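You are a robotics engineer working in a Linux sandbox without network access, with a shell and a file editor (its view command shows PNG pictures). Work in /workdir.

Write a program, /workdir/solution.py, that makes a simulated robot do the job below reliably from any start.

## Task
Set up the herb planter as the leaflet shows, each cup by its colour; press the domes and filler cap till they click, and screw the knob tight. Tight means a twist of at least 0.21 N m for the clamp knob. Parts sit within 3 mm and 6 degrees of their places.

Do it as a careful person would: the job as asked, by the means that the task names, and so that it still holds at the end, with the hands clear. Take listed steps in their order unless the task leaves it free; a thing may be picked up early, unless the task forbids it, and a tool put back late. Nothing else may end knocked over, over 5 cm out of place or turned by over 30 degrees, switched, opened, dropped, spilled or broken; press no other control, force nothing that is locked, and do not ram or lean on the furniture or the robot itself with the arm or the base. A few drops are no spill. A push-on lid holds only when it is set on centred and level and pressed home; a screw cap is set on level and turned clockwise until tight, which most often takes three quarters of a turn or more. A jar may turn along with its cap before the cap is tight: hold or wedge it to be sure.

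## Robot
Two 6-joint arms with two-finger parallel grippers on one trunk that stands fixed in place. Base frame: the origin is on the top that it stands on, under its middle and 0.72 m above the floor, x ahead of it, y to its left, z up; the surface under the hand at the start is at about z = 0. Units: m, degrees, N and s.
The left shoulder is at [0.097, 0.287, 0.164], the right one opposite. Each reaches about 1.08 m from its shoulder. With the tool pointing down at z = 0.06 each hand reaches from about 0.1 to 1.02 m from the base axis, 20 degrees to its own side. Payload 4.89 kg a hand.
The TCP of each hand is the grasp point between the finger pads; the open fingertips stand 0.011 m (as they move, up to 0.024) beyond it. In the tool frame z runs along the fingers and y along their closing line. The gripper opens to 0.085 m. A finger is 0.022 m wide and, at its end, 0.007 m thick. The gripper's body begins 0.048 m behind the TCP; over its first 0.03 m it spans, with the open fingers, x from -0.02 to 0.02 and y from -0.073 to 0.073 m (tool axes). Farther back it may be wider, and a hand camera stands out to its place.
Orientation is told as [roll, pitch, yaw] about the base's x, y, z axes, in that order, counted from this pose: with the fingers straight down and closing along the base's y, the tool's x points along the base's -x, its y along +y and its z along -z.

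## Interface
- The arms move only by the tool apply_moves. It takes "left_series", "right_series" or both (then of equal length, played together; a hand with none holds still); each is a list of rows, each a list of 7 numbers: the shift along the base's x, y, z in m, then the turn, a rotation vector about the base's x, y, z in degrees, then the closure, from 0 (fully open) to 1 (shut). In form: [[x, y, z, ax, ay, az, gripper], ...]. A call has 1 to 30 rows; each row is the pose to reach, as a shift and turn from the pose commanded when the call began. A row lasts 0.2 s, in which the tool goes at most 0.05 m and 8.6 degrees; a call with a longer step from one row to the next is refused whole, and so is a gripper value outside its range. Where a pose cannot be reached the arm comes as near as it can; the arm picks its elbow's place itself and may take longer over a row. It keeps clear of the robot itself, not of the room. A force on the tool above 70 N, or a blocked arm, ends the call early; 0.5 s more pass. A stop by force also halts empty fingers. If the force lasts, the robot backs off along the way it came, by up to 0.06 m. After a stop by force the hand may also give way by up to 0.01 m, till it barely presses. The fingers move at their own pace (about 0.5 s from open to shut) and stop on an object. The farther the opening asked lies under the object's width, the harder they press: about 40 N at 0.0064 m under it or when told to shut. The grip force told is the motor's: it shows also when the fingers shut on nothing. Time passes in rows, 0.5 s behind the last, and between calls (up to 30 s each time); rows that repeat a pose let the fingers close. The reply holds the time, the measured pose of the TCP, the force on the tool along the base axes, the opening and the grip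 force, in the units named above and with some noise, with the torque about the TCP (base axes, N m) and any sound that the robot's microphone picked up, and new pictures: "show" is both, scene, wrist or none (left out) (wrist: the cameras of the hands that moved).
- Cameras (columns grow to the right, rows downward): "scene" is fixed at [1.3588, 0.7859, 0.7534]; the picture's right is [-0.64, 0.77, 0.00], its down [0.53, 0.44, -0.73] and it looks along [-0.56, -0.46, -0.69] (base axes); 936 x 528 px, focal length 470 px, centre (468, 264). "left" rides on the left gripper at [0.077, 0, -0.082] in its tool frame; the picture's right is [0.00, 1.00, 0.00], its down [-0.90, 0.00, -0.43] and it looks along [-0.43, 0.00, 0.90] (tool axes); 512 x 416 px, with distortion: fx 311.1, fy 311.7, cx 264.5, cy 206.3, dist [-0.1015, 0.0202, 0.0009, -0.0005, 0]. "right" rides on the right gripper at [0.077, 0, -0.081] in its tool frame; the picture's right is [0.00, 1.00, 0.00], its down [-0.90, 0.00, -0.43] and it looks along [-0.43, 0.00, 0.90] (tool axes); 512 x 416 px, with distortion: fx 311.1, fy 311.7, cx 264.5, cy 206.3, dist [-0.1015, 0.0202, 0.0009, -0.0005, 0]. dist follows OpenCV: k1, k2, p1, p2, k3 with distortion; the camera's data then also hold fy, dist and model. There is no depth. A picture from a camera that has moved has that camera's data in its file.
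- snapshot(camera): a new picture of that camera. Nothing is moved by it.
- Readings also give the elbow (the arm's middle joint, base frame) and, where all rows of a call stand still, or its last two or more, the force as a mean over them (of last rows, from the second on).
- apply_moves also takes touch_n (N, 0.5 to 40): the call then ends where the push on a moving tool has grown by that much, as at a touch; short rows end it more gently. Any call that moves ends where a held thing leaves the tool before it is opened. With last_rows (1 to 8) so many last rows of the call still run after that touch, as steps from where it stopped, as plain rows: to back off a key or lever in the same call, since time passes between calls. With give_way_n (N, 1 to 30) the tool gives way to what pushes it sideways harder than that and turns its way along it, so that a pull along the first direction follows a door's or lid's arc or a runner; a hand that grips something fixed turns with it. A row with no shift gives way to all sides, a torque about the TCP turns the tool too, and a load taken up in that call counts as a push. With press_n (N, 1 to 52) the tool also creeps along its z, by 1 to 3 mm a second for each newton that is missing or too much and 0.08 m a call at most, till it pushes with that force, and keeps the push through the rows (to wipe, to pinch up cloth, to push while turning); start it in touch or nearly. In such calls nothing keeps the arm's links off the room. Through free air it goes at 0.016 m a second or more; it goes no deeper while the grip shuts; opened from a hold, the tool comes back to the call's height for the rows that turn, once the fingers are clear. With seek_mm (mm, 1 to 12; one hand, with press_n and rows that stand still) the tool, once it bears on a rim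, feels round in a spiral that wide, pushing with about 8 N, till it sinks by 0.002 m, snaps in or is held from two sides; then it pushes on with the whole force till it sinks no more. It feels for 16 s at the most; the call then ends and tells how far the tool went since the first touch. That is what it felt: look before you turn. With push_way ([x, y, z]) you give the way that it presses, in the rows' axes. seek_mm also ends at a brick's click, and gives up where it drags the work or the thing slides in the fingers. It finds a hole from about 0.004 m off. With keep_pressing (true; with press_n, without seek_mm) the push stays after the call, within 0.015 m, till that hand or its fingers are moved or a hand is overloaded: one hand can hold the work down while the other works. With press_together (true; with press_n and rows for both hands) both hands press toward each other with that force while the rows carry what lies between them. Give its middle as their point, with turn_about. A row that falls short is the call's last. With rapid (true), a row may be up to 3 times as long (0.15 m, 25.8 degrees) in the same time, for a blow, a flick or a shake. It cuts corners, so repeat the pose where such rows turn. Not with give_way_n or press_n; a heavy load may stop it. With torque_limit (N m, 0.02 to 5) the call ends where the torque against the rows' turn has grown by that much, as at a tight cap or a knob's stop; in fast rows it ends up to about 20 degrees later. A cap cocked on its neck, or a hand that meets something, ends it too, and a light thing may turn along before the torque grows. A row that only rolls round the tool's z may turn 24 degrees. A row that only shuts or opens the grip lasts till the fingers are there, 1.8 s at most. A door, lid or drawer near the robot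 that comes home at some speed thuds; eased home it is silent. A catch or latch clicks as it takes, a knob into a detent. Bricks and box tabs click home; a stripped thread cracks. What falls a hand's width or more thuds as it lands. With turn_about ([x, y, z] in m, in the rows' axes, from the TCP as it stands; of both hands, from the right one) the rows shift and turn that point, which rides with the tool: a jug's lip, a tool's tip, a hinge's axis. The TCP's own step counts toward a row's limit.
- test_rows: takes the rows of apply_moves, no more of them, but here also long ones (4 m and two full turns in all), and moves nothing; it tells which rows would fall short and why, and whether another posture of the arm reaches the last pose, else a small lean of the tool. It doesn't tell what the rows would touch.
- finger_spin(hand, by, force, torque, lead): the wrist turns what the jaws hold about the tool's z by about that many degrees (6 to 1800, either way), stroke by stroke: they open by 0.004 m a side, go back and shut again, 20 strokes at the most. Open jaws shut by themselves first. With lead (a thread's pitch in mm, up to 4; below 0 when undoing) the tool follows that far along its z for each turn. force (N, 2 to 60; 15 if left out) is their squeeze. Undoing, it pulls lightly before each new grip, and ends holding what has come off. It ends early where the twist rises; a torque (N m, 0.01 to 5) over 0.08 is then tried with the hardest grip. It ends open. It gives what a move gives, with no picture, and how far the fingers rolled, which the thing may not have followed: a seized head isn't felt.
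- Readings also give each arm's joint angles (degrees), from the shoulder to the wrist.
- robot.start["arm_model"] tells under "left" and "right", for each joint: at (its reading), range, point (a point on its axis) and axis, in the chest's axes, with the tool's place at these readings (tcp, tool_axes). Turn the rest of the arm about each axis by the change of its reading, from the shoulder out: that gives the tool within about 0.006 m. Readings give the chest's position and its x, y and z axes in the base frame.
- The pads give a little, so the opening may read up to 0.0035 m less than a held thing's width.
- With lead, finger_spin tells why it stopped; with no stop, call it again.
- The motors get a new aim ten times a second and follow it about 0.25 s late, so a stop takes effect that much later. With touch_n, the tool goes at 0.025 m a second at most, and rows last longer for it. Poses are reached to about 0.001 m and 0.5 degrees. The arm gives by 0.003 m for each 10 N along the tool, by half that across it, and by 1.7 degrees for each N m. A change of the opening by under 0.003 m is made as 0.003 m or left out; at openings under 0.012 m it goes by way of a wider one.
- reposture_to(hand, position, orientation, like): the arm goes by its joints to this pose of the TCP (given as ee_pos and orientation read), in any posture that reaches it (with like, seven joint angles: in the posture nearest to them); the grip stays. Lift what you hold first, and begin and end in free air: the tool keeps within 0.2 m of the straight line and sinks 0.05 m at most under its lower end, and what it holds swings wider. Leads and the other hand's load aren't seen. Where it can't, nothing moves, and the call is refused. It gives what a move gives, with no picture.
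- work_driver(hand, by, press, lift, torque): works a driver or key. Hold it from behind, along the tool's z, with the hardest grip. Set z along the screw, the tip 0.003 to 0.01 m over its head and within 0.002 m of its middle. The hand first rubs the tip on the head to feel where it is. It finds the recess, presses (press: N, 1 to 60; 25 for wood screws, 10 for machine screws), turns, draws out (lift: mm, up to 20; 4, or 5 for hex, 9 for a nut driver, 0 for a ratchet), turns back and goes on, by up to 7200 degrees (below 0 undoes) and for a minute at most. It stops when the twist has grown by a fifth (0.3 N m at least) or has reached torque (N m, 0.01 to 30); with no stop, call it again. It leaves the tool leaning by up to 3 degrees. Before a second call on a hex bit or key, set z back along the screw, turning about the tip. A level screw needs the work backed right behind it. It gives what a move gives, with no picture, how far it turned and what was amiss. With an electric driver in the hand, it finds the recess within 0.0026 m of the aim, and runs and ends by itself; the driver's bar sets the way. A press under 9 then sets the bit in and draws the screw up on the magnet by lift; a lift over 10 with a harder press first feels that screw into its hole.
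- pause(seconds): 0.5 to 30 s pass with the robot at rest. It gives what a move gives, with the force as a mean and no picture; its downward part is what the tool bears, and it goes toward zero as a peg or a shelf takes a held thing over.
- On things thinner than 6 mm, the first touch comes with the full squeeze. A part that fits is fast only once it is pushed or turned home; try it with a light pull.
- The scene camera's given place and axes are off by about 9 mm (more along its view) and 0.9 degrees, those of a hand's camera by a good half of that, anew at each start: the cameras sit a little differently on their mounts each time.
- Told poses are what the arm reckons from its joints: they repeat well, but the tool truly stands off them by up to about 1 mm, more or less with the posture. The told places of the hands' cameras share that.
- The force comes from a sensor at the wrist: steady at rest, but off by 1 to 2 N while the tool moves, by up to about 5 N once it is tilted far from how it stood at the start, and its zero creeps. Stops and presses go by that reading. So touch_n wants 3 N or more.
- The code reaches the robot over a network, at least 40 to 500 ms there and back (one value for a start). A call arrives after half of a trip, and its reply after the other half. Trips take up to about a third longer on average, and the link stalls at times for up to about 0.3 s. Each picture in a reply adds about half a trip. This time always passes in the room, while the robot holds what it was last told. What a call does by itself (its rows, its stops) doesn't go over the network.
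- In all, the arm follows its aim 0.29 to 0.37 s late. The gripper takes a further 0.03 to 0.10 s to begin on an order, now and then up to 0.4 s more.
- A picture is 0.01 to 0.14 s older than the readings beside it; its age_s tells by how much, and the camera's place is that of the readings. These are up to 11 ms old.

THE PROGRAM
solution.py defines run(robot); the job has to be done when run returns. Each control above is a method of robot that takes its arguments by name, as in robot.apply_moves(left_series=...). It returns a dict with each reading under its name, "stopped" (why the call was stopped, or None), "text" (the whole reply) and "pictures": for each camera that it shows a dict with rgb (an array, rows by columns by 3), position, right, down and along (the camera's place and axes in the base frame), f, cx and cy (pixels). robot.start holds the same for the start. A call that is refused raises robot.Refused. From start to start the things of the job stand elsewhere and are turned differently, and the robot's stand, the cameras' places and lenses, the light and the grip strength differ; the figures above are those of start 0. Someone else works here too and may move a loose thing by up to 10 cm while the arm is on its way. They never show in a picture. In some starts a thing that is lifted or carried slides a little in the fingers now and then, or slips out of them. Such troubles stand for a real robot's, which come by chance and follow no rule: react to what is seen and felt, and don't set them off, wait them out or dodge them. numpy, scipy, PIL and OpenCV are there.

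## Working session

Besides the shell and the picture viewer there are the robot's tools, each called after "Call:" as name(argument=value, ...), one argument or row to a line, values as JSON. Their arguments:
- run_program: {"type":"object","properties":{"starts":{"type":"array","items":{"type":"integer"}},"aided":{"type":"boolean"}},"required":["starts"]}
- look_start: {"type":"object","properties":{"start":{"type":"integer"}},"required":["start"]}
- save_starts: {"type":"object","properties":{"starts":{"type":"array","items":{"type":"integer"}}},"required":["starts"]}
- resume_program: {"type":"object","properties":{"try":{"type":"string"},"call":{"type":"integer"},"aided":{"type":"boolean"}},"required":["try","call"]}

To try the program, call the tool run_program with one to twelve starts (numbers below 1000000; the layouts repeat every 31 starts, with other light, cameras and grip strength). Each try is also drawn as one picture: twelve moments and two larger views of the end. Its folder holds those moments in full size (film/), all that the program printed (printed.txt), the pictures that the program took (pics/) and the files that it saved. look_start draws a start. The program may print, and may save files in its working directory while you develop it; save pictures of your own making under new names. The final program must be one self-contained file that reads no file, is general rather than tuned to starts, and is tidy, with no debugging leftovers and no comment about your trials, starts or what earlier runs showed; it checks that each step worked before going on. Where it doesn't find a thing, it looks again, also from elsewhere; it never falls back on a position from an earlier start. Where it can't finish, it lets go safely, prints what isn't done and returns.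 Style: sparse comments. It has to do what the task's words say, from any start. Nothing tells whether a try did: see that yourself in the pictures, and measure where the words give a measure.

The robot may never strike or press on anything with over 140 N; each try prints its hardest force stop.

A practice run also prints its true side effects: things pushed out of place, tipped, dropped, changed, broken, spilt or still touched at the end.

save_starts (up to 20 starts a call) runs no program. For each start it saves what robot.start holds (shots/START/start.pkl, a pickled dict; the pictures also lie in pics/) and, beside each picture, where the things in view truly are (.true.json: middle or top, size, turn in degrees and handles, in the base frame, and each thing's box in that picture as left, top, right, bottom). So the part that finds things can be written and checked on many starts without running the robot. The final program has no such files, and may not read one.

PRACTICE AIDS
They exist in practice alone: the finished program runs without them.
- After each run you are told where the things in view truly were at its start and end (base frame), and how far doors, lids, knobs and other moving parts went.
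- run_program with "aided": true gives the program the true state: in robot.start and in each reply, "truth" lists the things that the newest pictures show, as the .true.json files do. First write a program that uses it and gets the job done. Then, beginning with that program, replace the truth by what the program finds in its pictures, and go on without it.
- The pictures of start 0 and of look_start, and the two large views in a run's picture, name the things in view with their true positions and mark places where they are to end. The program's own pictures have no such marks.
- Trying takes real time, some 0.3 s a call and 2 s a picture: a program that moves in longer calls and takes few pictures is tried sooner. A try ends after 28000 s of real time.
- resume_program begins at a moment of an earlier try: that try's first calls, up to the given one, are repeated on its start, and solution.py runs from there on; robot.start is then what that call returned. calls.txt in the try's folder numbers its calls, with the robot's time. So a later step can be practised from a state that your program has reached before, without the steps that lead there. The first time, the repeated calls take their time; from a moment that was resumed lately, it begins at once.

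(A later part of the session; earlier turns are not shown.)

View /workdir/v/m.png

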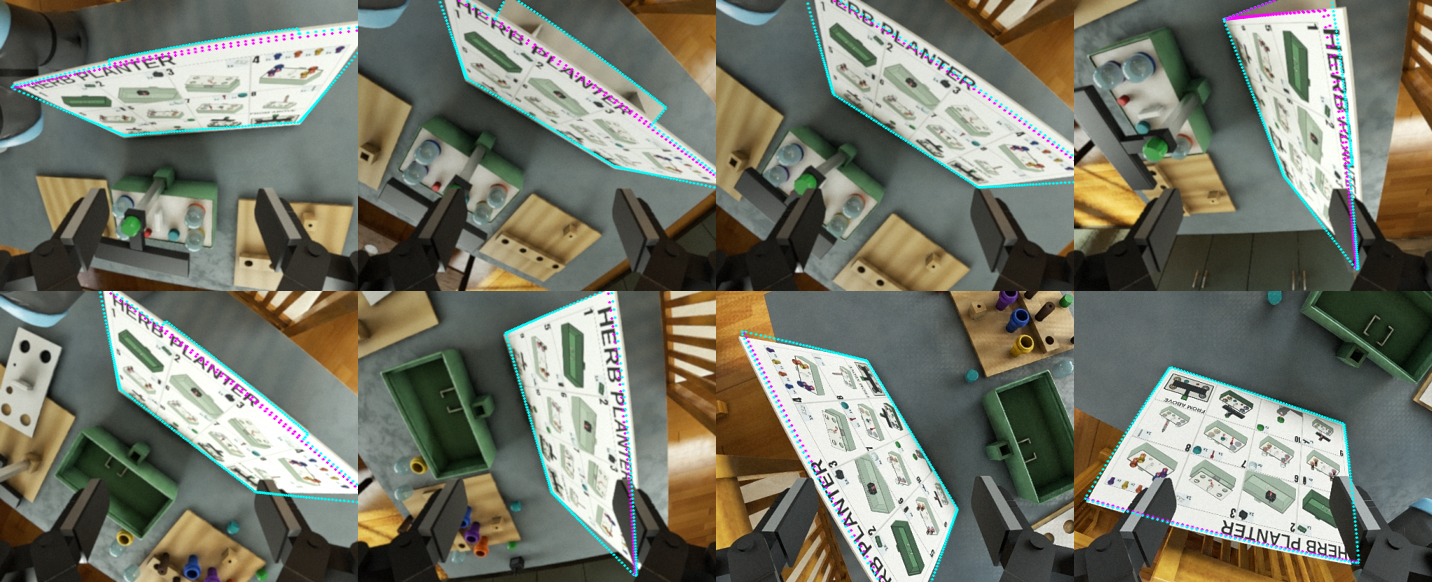

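```bash
cd /workdir && wc -l src/*.py && cat src/i_job.py
```

```text
   190 src/a_geo.py
   133 src/b_shape.py
   100 src/c_parts.py
    85 src/d_fit.py
   179 src/e_arm.py
    42 src/f_see.py
   422 src/g_find.py
   340 src/h_plan.py
   590 src/i_job.py
  2081 total


# ---------------------------------------------------------------- the job

STEPS = [[Seat("pump", "tank", at(*PUMP_SEAT), 11, peek=(0, 0, 80))],
         [Seat("deck", "tank", at(0, 0, DECK_SEAT), 6, peek=(0, 0, 120))],
         [Seat(colour, "deck", at(*hole, DECK_THICK - 40.3), 40.3, 16, 4) for colour, hole in CUP_HOLES.items()],
         [Seat("pellet", colour, at(0, 0, 6.5), 50, 46, 12) for colour in CUP_HOLES],
         [Seat("dome", colour, at(0, 0, 49.5), 20, 8, clicks=True) for colour in CUP_HOLES],
         [Seat("stick", "deck", at(*STICK_HOLE, DECK_THICK - 49.7), 49.7, 53, 8),
          Seat("cap", "deck", at(*FILLER_HOLE, DECK_THICK - 9.4), 9.4, 8, 1.5, clicks=True)],
         [Seat("post", "tank", at(*SOCKET), 40, drop=25, peek=(0, -38, 55))],
         [Seat("lamp", "post", at(0, 0, 170), 30, peek=(0, -45, 20))],
         [Seat("knob", "post", at(0, 0, 188), 12, drop=7.4, peek=(0, 0, 48))]]
SEATS = sum(STEPS, [])
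# Bearing and radius from the shoulder, the hand's spin and its outward lean.
SURVEY = [(10, 0.58, 0, 0), (28, 0.67, 10, 6), (12, 0.76, 55, 0), (20, 0.82, 165, -30), (8, 0.86, 155, -25),
          (4, 0.70, 160, 15), (-14, 0.76, 105, 0), (-18, 0.58, 150, 20), (-45, 0.62, 120, 0), (-72, 0.45, 60, -10),
          (-52, 0.38, -20, -15), (-26, 0.50, 0, -15), (-12, 0.58, -70, -10), (-2, 0.78, -10, 0)]
PECKS = np.vstack([0 * X, circle(1.3, 0, n=5)[[0, 2, 4, 1, 3]], circle(2.5, 0, n=7)[[0, 3, 6, 2, 5, 1, 4]]])
TOUCH, THREAD, TIGHT = 5, 1.5, 0.29


class Mishap(Exception):
    """A step went wrong in a way that another try may mend."""


class NoWay(Mishap):
    """The arm finds no free way to do a step."""


class Slip(Mishap):
    """The held thing has left the fingers."""


class Job:
    def __init__(self, robot):
        self.robot, self.hand = robot, Hand(robot, "left")
        self.world = World(self.hand.arm.base)
        self.planner = Planner(self.world, self.hand.arm)
        self.mount = self.grey = self.leaflet_place = None
        self.held = self.grip = self.part = self.tries = None

    # ------------------------------------------------------------ moving

    @property
    def span(self):
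        return self.grip.width if self.held else self.hand.aperture

    def move(self, poses, touch=None, **options):
        """Plays poses; tells whether a touch ended them, and raises if anything else did."""
        stopped = self.hand.follow(poses, **options, **({"touch_n": touch} if touch else {}))
        if stopped: note("stopped", stopped[:110] if "as much as was asked" not in stopped else "touch")  # dev
        self.check_grip(stopped)
        if stopped and "blocked" in stopped:
            self.planner.blocked.append(self.hand.joints)
        if stopped and not (touch and "as much as was asked" in stopped):
            raise Mishap("the hand was stopped")
        return bool(stopped)

    def check_grip(self, stopped=None):
        if self.held and ("left the tool" in (stopped or "") or not self.hand.holds(self.grip.width)):
            (thing, hold), self.held = self.held, None
            thing.pose, thing.score = self.hand.pose @ hold, 0
            raise Slip(f"the {thing.name} slipped out")

    def line(self, goal, step=0.02, rest=0, touch=None):
        return self.move(between(self.hand.pose, goal, step) + [goal] * rest, touch)

    def settle(self, goal, point=(0, 0, 0), within=0.4 * MM):
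        """Corrects the pose till a point that rides with the tool is where it should be."""
        for _ in range(4):
            self.line(goal, rest=1)
            here = self.hand.pose
            if spread(here(point), goal(point)) < within and np.linalg.norm(turn_of(here.R @ goal.R.T)) < 0.5:
                break

    def travel(self, goal):
        start = self.hand.pose

        def path(a, b):
            return self.planner.path(a, b, self.span, self.held, self.hand.joints)

        poses = path(start, goal)
        for bearing, radius in ((0, 0.7), (-15, 0.65), (-35, 0.55), (10, 0.7)):
            if poses is None:
                spin = wrap(start.toward(goal, 0.5).yaw - 180 - bearing).clip(-150, 150)
                via = self.planner.aloft(bearing, radius, spin)
                legs = path(start, via), path(via, goal)
                poses = legs[0] + legs[1] if all(legs) else None
                note("via", bearing, poses is not None)  # dev
        if poses is None:
            raise NoWay()
        self.move(poses + [goal])

    # ------------------------------------------------------------ looking

    def picture(self):
        view = View(self.robot.snapshot(camera="left")["pictures"]["left"], self.mount, self.grey)
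        view.cover(fingers(self.hand.width).silhouette(view, self.hand.pose), 4)
        if self.held:
            self.check_hold(view)
            view.cover(self.held[0].shape.silhouette(view, self.held[0].pose), 3)
        return view

    def look(self):
        view = self.picture()
        self.world.hide_leaflet(view)
        return view

    def go_to_see(self, point, distance, views=(), near=None, eyes=()):
        eyes = [view.pose.p for view in views] + list(eyes)
        near = self.hand.joints if near is None else near
        for share in (1, 1.2, 0.85, 1.45):
            pose = self.planner.viewpoint(point, share * distance, self.span, near, eyes, self.held)
            if pose:
                return self.travel(pose)
        raise NoWay()

    def look_round(self, point, distance, count):
        views = []
        for _ in range(count):
            self.go_to_see(point, distance, views)
            views.append(self.look())
        return views

    def survey(self):
        """Clears the right arm away, looks over the whole table, calibrates the camera and finds everything."""
        hand, right, world = self.hand, Hand(self.robot, "right"), self.world
        self.line(Pose([*hand.pose.p[:2], 0.36], hand.pose.R), 0.04)
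        raised = right.pose.shifted(0.05 * Z)
        right.follow(between(right.pose, raised) + between(raised, Pose(right.arm.base + [0.29, 0.02, 0.24], DOWN)))
        shots = []
        for goal in (self.planner.aloft(*place) for place in SURVEY):
            ends = hand.joints, hand.arm.inverse(goal.p, goal.R)[0]
            p, R, _, _ = hand.arm.forward(np.linspace(*ends, int(len(between(hand.pose, goal)) * 1.15) + 2))
            self.move([Pose(*pose) for pose in zip(p[1:], R[1:])] + [goal])
            shots.append((self.robot.snapshot(camera="left")["pictures"]["left"], hand.pose))

        def seen():
            views = [View(picture, self.mount, self.grey) for picture, _ in shots]
            for view, (_, pose) in zip(views, shots):
                view.cover(fingers(FULL_OPENING).silhouette(view, pose), 4 if self.mount else 30)
            return views

        self.mount = calibrate(seen())
        self.grey = table_grey(seen())
        views = seen()
        world.map_table(views)
        world.complete(views, ["tank", "tray"])
        correction = Pose(world.height_error(views) * CAMERA.R[2])
        self.mount = self.mount @ correction
        for view in views:
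            view.pose = view.pose @ correction
        world.things = [world.refine(thing.kind, thing.pose, views, [thing]) for thing in world.things]
        world.complete(views, KINDS)
        note("mount", self.mount.p / MM, [(t.name, round(float(t.score), 2)) for t in world.things if t.score < 0.5], len(world.things))  # dev

    def look_for(self, name, around=None):
        """Searches for a missing thing: first about a place, then over the whole table."""
        world, kind, views = self.world, KINDS[name], []
        if around is not None:
            point = with_height(around[:2], world.ground(around[:2]))
            views = self.look_round(point, 0.4, 3)
            found = name == "post" and world.post_in_holder(views) or world.search(kind, views, point, 0.3)
            note("look_for", name, [(t.middle, t.score) for t in found])  # dev
            if found and found[0].score > 0.42:
                world.things += found
                return
        for goal in (self.planner.aloft(*place) for place in SURVEY):
            if self.planner.room(goal.p, goal.R, self.hand.aperture) > 0.01:
                self.travel(goal)
                views.append(self.look())
        self.check_large(views, with_height(world.centre, 0), 1)
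        for thing in [t for t in world.things if t.kind.grips and not t.home]:
            if not world.track(thing, views):
                world.things.remove(thing)
        world.complete(views, KINDS)

    def check_large(self, views, point, radius):
        """Follows the planter and the post, should they have been moved."""
        for thing in [self.world.anchor()] + [t for t in self.world.all("post") if not t.home]:
            if thing and thing.shape.distance(thing.pose.local(point)) < radius and self.world.well_seen(thing, views):
                self.world.track(thing, views)

    def check_around(self, point):
        """Finds anew whatever lies about a place."""
        views = self.look_round(point, 0.36, 3)
        self.check_large(views, point, 0.25)
        for thing in self.world.things:
            loose = thing.kind.grips and not thing.home and not (self.held and thing is self.held[0])
            if loose and spread(thing.middle, point) < 0.18 and self.world.well_seen(thing, views):
                self.world.track(thing, views)

    # ------------------------------------------------------------ picking up

    def choose(self, seat):
        """The loose part of this kind that is nearest to the arm."""
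        loose = [thing for thing in self.world.all(seat.part) if not thing.home]
        for thing in loose:
            if thing.score == 0:
                self.world.things.remove(thing)
                self.look_for(thing.name, thing.middle)
                return self.choose(seat)
        if not loose:
            self.look_for(seat.part)
            loose = [thing for thing in self.world.all(seat.part) if not thing.home]
        if not loose or not self.world.one(seat.host):
            raise Mishap(f"the {seat.part} or the {seat.host} isn't to be seen")
        return min(loose, key=lambda thing: spread(thing.middle, self.world.base) + thing.failures)

    def sight(self, thing, views):
        """Takes another picture of a thing and fits it anew; returns the pictures that still hold."""
        before, views = thing.middle, views[-2:] + [self.look()]
        if not self.world.track(thing, views):
            thing.score = 0
            raise Mishap(f"the {thing.name} is gone")
        note("sight", thing.name, (thing.middle - before) / MM, f"tilt {thing.pose.tilt:.0f} score {thing.score:.2f}")  # dev
        return views if np.linalg.norm(thing.middle - before) < 0.012 else views[-1:]

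    def pick(self, thing, seat):
        hand, planner = self.hand, self.planner
        grip = planner.grip(thing, seat, hand.joints)
        hover = grip and grip.tool @ Pose(-HOVER * Z)
        hand.aim_at(FULL_OPENING)
        hint = {"near": hand.arm.inverse(hover.p, hover.R)[0], "eyes": [hover(CAMERA.p)]} if grip else {}
        self.go_to_see(thing.middle, 0.3, **hint)
        views = self.sight(thing, [])
        self.check_large(views, thing.middle, 0.2)
        for _ in range(4):
            if not planner.can_do(thing, seat):
                raise NoWay()
            grip = planner.grip(thing, seat, hand.joints)
            hover = grip.tool @ Pose(-HOVER * Z)
            if len(views) > 1 and np.linalg.norm(hover.p - hand.pose.p) < 0.03 and len(between(hand.pose, hover)) < 5:
                break
            hand.aim_at(max(grip.opening, 0.06))
            self.travel(hover)
            views = self.sight(thing, views)
        else:
            raise Mishap(f"the {thing.name} can't be made out")
        hand.aim_at(grip.opening)
        self.settle(hover, within=0.8 * MM)
        if self.line(grip.tool, 0.01, touch=TOUCH):
            if np.linalg.norm(hand.pose.p - grip.tool.p) > 0.004:
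                self.line(hover, 0.012)
                thing.missed.append(grip.tool.R)
                self.check_around(thing.middle)
                raise Mishap(f"something is in the way of the {thing.name}")
        if np.linalg.norm(hand.pose.p - grip.tool.p) > 0.0012:
            self.line(grip.tool, rest=1, touch=TOUCH)
        hand.open_to(grip.width - 0.004 if thing.shape.clear else 0)
        note("grip", thing.name, f"tilt {angle_between(grip.tool.axis, -Z):.0f} direct {grip.direct} w {hand.width / MM:.1f}/{grip.width / MM:.1f}", (hand.pose.p - grip.tool.p) / MM, hand.read("force"), hand.read("gripper_force"))  # dev
        if not (hand.holds(grip.width) and -0.006 < hand.width - grip.width < 0.002):
            thing.missed.append(grip.tool.R)
            raise Mishap(f"the {thing.name} isn't gripped well")
        self.grip, self.held = grip, (thing, grip.tool.inv @ thing.kind.plain(thing.pose))
        slid = hand.pose.local(grip.tool.p) * [1, 0, 1]
        self.held = thing, Pose(slid) @ self.held[1]
        if self.lift(LIFT * Z):
            raise Mishap(f"the {thing.name} is stuck")

    def lift(self, way):
        """Lifts the held thing; where it turns out to be fast in the planter, it is let go. Tells whether it was."""
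        start, thing, tank = self.hand.pose, self.held[0], self.world.one("tank")
        near = tank.shape.distance(tank.pose.local(with_height(start.p[:2], 0.03))) < 0.02
        stuck = self.line(start.shifted(way), 0.012, touch=4 + 2 * thing.failures if near else None)
        if stuck:
            self.line(start)
            self.release()
        return stuck

    def check_hold(self, view):
        (thing, hold), tool = self.held, self.hand.pose
        found = in_fingers(view, thing.kind, tool, tool @ hold, tool(self.grip.tool.local(self.grip.point)))
        thing.pose, thing.score, self.held = found.pose, found.score, (thing, tool.inv @ found.pose)

    # ------------------------------------------------------------ putting down

    def release(self):
        if self.held:
            (thing, hold), self.held = self.held, None
            thing.pose = self.hand.pose @ hold
        self.hand.open_to(self.grip.width + 0.009)
        here = self.hand.pose
        ways = [0.06 * unit(Z - share * here.axis) for share in (9, 1, 0)]
        rooms = [self.planner.room(here.p + way, here.R, self.hand.aperture)[0] for way in ways]
        self.line(here.shifted(ways[int(np.argmax(np.minimum(rooms, 0.002)))]), 0.012)

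    def set_aside(self, seat):
        """Sets the held thing down where it can be taken better."""
        thing, hold = self.held
        tool = self.planner.resting_place(thing, hold, self.grip.width, self.hand.pose, self.hand.joints, seat)
        tool = tool or self.grip.tool
        self.travel(tool.shifted(0.04 * Z))
        self.picture()
        if angle_between(self.held[1].axis, hold.axis) > 12:
            raise Mishap(f"the {thing.name} has swung in the fingers")
        goal, here = tool @ hold, self.hand.pose
        R = align(thing.pose.axis, goal.axis) @ here.R
        tool = Pose(goal.p - R @ self.held[1].p, R)
        self.line(tool.shifted(0.03 * Z))
        self.line(tool.shifted(-0.005 * Z), 0.003, touch=TOUCH - 1)
        note("aside", thing.name, goal.p / MM, f"tilt {goal.tilt:.0f} tool {angle_between(tool.axis, -Z):.0f}", (self.hand.pose.p - tool.p) / MM)  # dev
        self.release()

    def aimed(self, seat):
        """The tool pose nearest to the present one that has the held part on its seat."""
        (thing, hold), goal = self.held, self.planner.goal(seat)
        now = self.hand.pose @ hold
        if thing.kind.period:
            R = max((goal.R @ spin for spin in thing.kind.spins), key=lambda R: np.trace(R.T @ now.R))
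        else:
            R = align(now.axis, goal.axis) @ now.R
        return Pose(goal.p, R) @ hold.inv

    def height_left(self, seat):
        return (self.hand.pose @ self.held[1]).p[2] - self.planner.goal(seat).p[2]

    def aim(self, seat):
        """Fits the held part and what takes it in one picture; tells whether that is where it was."""
        thing, hold = self.held
        found = self.world.fix_host(seat, [self.picture()])
        if angle_between(self.held[1].axis, hold.axis) > 8 or np.linalg.norm(self.held[1].p - hold.p) > 0.008:
            self.grip.direct = angle_between(self.held[1].axis, -Z) < seat.pitch + 10
            raise Mishap(f"the {thing.name} has slid in the fingers")
        return found

    def insert(self, seat):
        thing, hold = self.held
        tool = self.planner.placing(thing, hold, self.grip.width, seat, self.hand.joints, -0.002)
        if tool is None:
            return self.set_aside(seat)
        self.travel(tool.shifted(seat.depth * Z + self.planner.goal(seat).R @ seat.peek))
        if not self.aim(seat):
            self.back_off()
            self.world.track(self.world.anchor(), self.look_round(self.world.anchor().middle, 0.42, 2))
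            raise Mishap("the planter isn't where it was")
        self.hand.sounds.clear()
        with contextlib.suppress(Slip):
            self.line(self.aimed(seat).shifted((seat.depth + 0.022) * Z))
            self.line(self.aimed(seat).shifted((seat.depth + 0.007) * Z), 0.005, rest=1, touch=TOUCH)
            if thing.name != "post":
                self.aim(seat)
            self.lower(seat)
            if thing.name == "knob":
                self.screw()
                thing.home = True
        self.release()
        if thing.name != "knob":
            self.confirm(thing, seat)

    def lower(self, seat):
        """Lowers the held part into its seat; where it meets the rim, it is lifted and tried a little to the side."""
        hand, tool, height = self.hand, self.aimed(seat), seat.depth + 0.003
        for offset in PECKS:
            self.settle(tool.shifted(offset + height * Z), self.held[1].p)
            top = hand.pose
            depths = np.r_[np.arange(1, 25) * MM, np.arange(0.027, 0.08, 0.003)]
            self.move([top.shifted(-depth * Z) for depth in depths[depths < height + 0.003]], touch=3.5)
            left = self.height_left(seat)
            note("down", seat.part, f"left {left / MM:.1f}", ((hand.pose @ self.held[1]).p - self.planner.goal(seat).p)[:2] / MM, hand.read("force"), hand.read("moment"), hand.read("gripper_force"))  # dev
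            if left < seat.drop + 0.003:
                return
            height = left + 0.004
            self.line(hand.pose.shifted(0.004 * Z))
        raise Mishap(f"the {seat.part} doesn't go in")

    def press_home(self, thing, seat):
        """Presses on top of a part with the shut fingers till it clicks; tells whether they met it."""
        hand, top = self.hand, thing.shape.corners[:, 2].max()
        tool = self.planner.placing(thing, Pose((top + fingertip(0)) * Z, DOWN).inv, 0, seat, hand.joints, -0.002)
        if tool is None:
            raise NoWay()
        hand.open_to(0)
        self.travel(tool.shifted(0.025 * Z))
        self.settle(tool.shifted(0.012 * Z), within=0.8 * MM)
        met = self.line(hand.pose.shifted(-0.017 * Z), 0.002, touch=4)
        note("top", f"left {(hand.pose.p - tool.p) / MM}", hand.read("force"))  # dev
        for force in (30, 42, 52):
            if met and not hand.clicked:
                self.move([hand.pose] * 8, press_n=force)
                note("press", force, f"left {(hand.pose.p - tool.p) / MM}", hand.said, hand.read("force"))  # dev
        self.line(hand.pose.shifted(0.04 * Z), 0.01)
        hand.aim_at(FULL_OPENING)
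        return met

    def twist(self, **options):
        """Turns the knob slowly clockwise; tells whether that took the twist of a tight knob."""
        start, centre = self.hand.pose, (self.hand.pose @ self.held[1]).p
        poses = [Pose(centre, about_z(-angle)) @ Pose(-centre) @ start for angle in np.linspace(0.7, 21, 30)]
        stopped = self.hand.follow(poses, torque_limit=TIGHT, **options)
        note("twist", options, f"{wrap(self.hand.pose.yaw - start.yaw):.1f}", self.hand.read("moment") * 100, self.hand.read("force"), stopped)  # dev
        return "torque grew" in (stopped or "")

    def screw(self):
        """Spins the knob down its thread and twists it tight; one that jams early is taken off again."""
        hand, turned = self.hand, 0
        for _ in range(8):
            reply = hand.call("finger_spin", hand="left", by=540, force=20, torque=TIGHT / 2, lead=THREAD)
            turned += reply["fingers rolled"]
            hand.open_to(0)
            note("spin", turned, f"left {self.height_left(SEATS[-1]) / MM:.1f} q {hand.joints[5]:.0f} w {hand.width / MM:.1f}", hand.read("moment") * 100, hand.read("force"), reply["stopped"])  # dev
            self.check_grip()
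            if reply["stopped"] and (self.twist() or abs(hand.read("moment")[2]) > TIGHT / 2 and self.regrip_and_twist()):
                if turned > 1500:
                    return
                break
            if turned > 2900:
                break
        reply = hand.call("finger_spin", hand="left", by=-1800, force=20, lead=-THREAD)
        note("undo", hand.said)  # dev
        raise Mishap("the knob doesn't run on its thread")

    def regrip_and_twist(self):
        """Twists again while pressing down, which keeps the planter from turning along."""
        self.hand.open_to(self.grip.width + 0.009)
        self.hand.open_to(0)
        return self.twist(press_n=25)

    def shows_seated(self, thing, seat, views):
        """Whether the pictures show a part on its seat; it is then taken to be there."""
        goal, before = self.planner.goal(seat), thing.pose
        thing.pose = Pose(goal.p, max((goal.R @ spin for spin in thing.kind.spins),
                                      key=lambda R: np.trace(R.T @ before.R)))
        pose, score = self.world.refit(thing, views, [1.5, 1.5, 1.5, 2, 2, 2 * bool(thing.kind.period)])
        distance, angle = apart(thing.kind, pose, thing.pose)
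        note("confirm", thing.name, (pose(thing.shape.middle) - thing.middle) / MM, f"tilt {pose.tilt:.1f} yaw {wrap(pose.yaw - thing.pose.yaw):.1f} {score:.2f}")  # dev
        seated = score > 0.3 and distance < (0.008 if "post" in (seat.part, seat.host) else 0.003) and angle < 6
        thing.pose = goal if seated else before
        return seated

    def confirm(self, thing, seat):
        """Checks that a part has stayed on its seat, and presses it home if it has to click."""
        views = [self.picture()]
        if not self.shows_seated(thing, seat, views) and not self.hand.clicked:
            self.hand.aim_at(FULL_OPENING)
            views = self.look_round(thing.middle, 0.26, 2)
            self.world.fix_host(seat, views)
            if not self.shows_seated(thing, seat, views):
                thing.score *= self.world.track(thing, views)
                raise Mishap(f"the {thing.name} isn't on its seat")
        if seat.clicks and not self.hand.clicked:
            thing.score *= self.press_home(thing, seat)
            if not self.hand.clicked:
                raise Mishap(f"the {thing.name} doesn't click")
        thing.home = True
        if thing.name == "deck":
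            thing.kind = SEATED_DECK

    # ------------------------------------------------------------ the leaflet

    def shift_leaflet(self, leaflet, goal):
        """Pinches the leaflet's top edge and carries it, just off the table, to a pose."""
        hand = self.hand
        self.see_leaflet(leaflet)
        grip = self.planner.leaflet_grip(leaflet, goal)
        if grip is None:
            raise Mishap("the leaflet is out of reach")
        hand.aim_at(0.035)
        self.travel(leaflet.pose @ grip @ Pose(-LIFT * Z))
        if self.line(leaflet.pose @ grip, 0.01, touch=3):
            raise Mishap("the leaflet isn't where it was seen")
        hand.open_to(0)
        note("leaflet grip", hand.width, hand.read("force"), hand.read("moment"))  # dev
        if hand.width > 0.001:
            motion = goal @ leaflet.pose.inv
            start = hand.pose
            end, up = motion @ start, 0.006 * Z
            self.move(between(start, start.shifted(up)) + between(start.shifted(up), end.shifted(up), 0.008))
            note("leaflet carried", hand.width, hand.read("force"), hand.read("moment"))  # dev
            self.line(end, rest=1)
            leaflet.pose = goal
        hand.open_to(0.035)
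        self.line(hand.pose @ Pose(-LIFT * Z), 0.012)
        self.see_leaflet(leaflet)

    def see_leaflet(self, leaflet):
        views = []
        self.hand.aim_at(FULL_OPENING)
        for _ in range(2):
            self.go_to_see(leaflet.pose([0, 0.03, 0.14]), 0.38, views)
            views.append(self.picture())
        before = leaflet.pose  # dev
        found = self.world.track(leaflet, views)
        note("leaflet", found, (leaflet.pose.p - before.p) / MM, leaflet.pose.yaw - before.yaw, leaflet.score)  # dev

    def make_way(self, seat):
        """Moves the leaflet out of the way of the parts that it bars."""
        world, leaflet = self.world, self.world.one("leaflet")
        seats = {s.part: s for s in SEATS[SEATS.index(seat):][::-1]}
        jobs = [(t, seats[t.name]) for t in world.things if t.name in seats and not t.home]
        goal = leaflet and self.planner.leaflet_goal(leaflet, jobs)
        if goal:
            self.leaflet_place = self.leaflet_place or leaflet.pose
            self.shift_leaflet(leaflet, goal)
        else:
            self.planner.leaflet_margin = max(self.planner.leaflet_margin - 0.005, -0.011)

    def restore_leaflet(self):
        leaflet = self.world.one("leaflet")
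        for _ in range(3):
            if not self.leaflet_place or spread(leaflet.middle, self.leaflet_place(LEAFLET.middle)) < 0.012:
                return
            goals = [self.leaflet_place.toward(leaflet.pose, share) for share in np.arange(0, 1, 0.05)]
            goal = next((pose for pose in goals if self.planner.leaflet_fits(leaflet, pose)), None)
            if goal:
                self.shift_leaflet(leaflet, goal)

    # ------------------------------------------------------------ the steps

    def back_off(self):
        """Lifts the hand out of whatever it has met."""
        if not self.held and self.hand.read("gripper_force") > 1:
            self.hand.open_to(min(self.hand.width + 0.016, FULL_OPENING))
        here = self.hand.pose
        ways = [0.05 * Z, -0.05 * here.axis] if self.held else [-0.05 * here.axis, 0.05 * Z]
        for way in ways:
            if not np.isnan(self.hand.arm.inverse(here.p + way, here.R)).any():
                return self.lift(way) if self.held else self.line(here.shifted(way), 0.012)

    def attempt(self, action, *arguments):
        """Runs an action; returns the mishap that ended it, if one did."""
        try:
            action(*arguments)
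        except (Mishap, self.robot.Refused) as mishap:
            note("MISHAP", action.__name__, type(mishap).__name__, mishap)  # dev
            return mishap
        return None

    def advance(self, seat, early):
        """Takes a part one move on: to its seat or, if it is too early or the hold is poor, to a better place."""
        if not self.held:
            self.part, self.tries = self.choose(seat), 0
            self.pick(self.part, seat)
        self.tries += 1
        if self.grip.direct and self.tries <= 3 and not early:
            self.insert(seat)
        else:
            self.set_aside(seat)

    def do(self, seat, early=False):
        """Brings one part home or, early, within easy reach; tells whether that worked."""
        self.part = None
        for _ in range(4 if early else 9):
            if early and not self.held and self.planner.handy(seat):
                return True
            mishap = self.attempt(self.advance, seat, early)
            if self.part and self.part.home:
                return True
            if mishap:
                if self.part:
                    self.part.failures += 1
                self.attempt(self.back_off)
                if isinstance(mishap, NoWay) and not self.held:
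                    self.attempt(self.make_way, seat)
        self.let_go(seat)
        return False

    def let_go(self, seat):
        for _ in range(3):
            if self.held:
                self.attempt(self.set_aside, seat)
        if self.held:
            self.attempt(self.line, self.hand.pose.shifted(-self.hand.pose.p[2] * Z), 0.005, 0, TOUCH)
            self.attempt(self.release)

    def finish(self):
        """Puts the leaflet back and lifts the hand clear."""
        for _ in range(3):
            if not self.attempt(self.restore_leaflet):
                break
            self.attempt(self.back_off)
        self.attempt(self.travel, self.planner.aloft(-15, 0.5))


def run(robot):
    job, left = Job(robot), list(SEATS)
    job.survey()
    for step in STEPS:
        if step[0].part == "post":
            for seat in SEATS[:-3:-1]:
                job.do(seat, early=True)
        for seat in 2 * step:
            if seat in left and job.do(seat):
                left.remove(seat)
        if set(step) & set(left):
            break
    job.finish()
    print("Not done: " + ", ".join(seat.part for seat in left) if left else "Done.")
```

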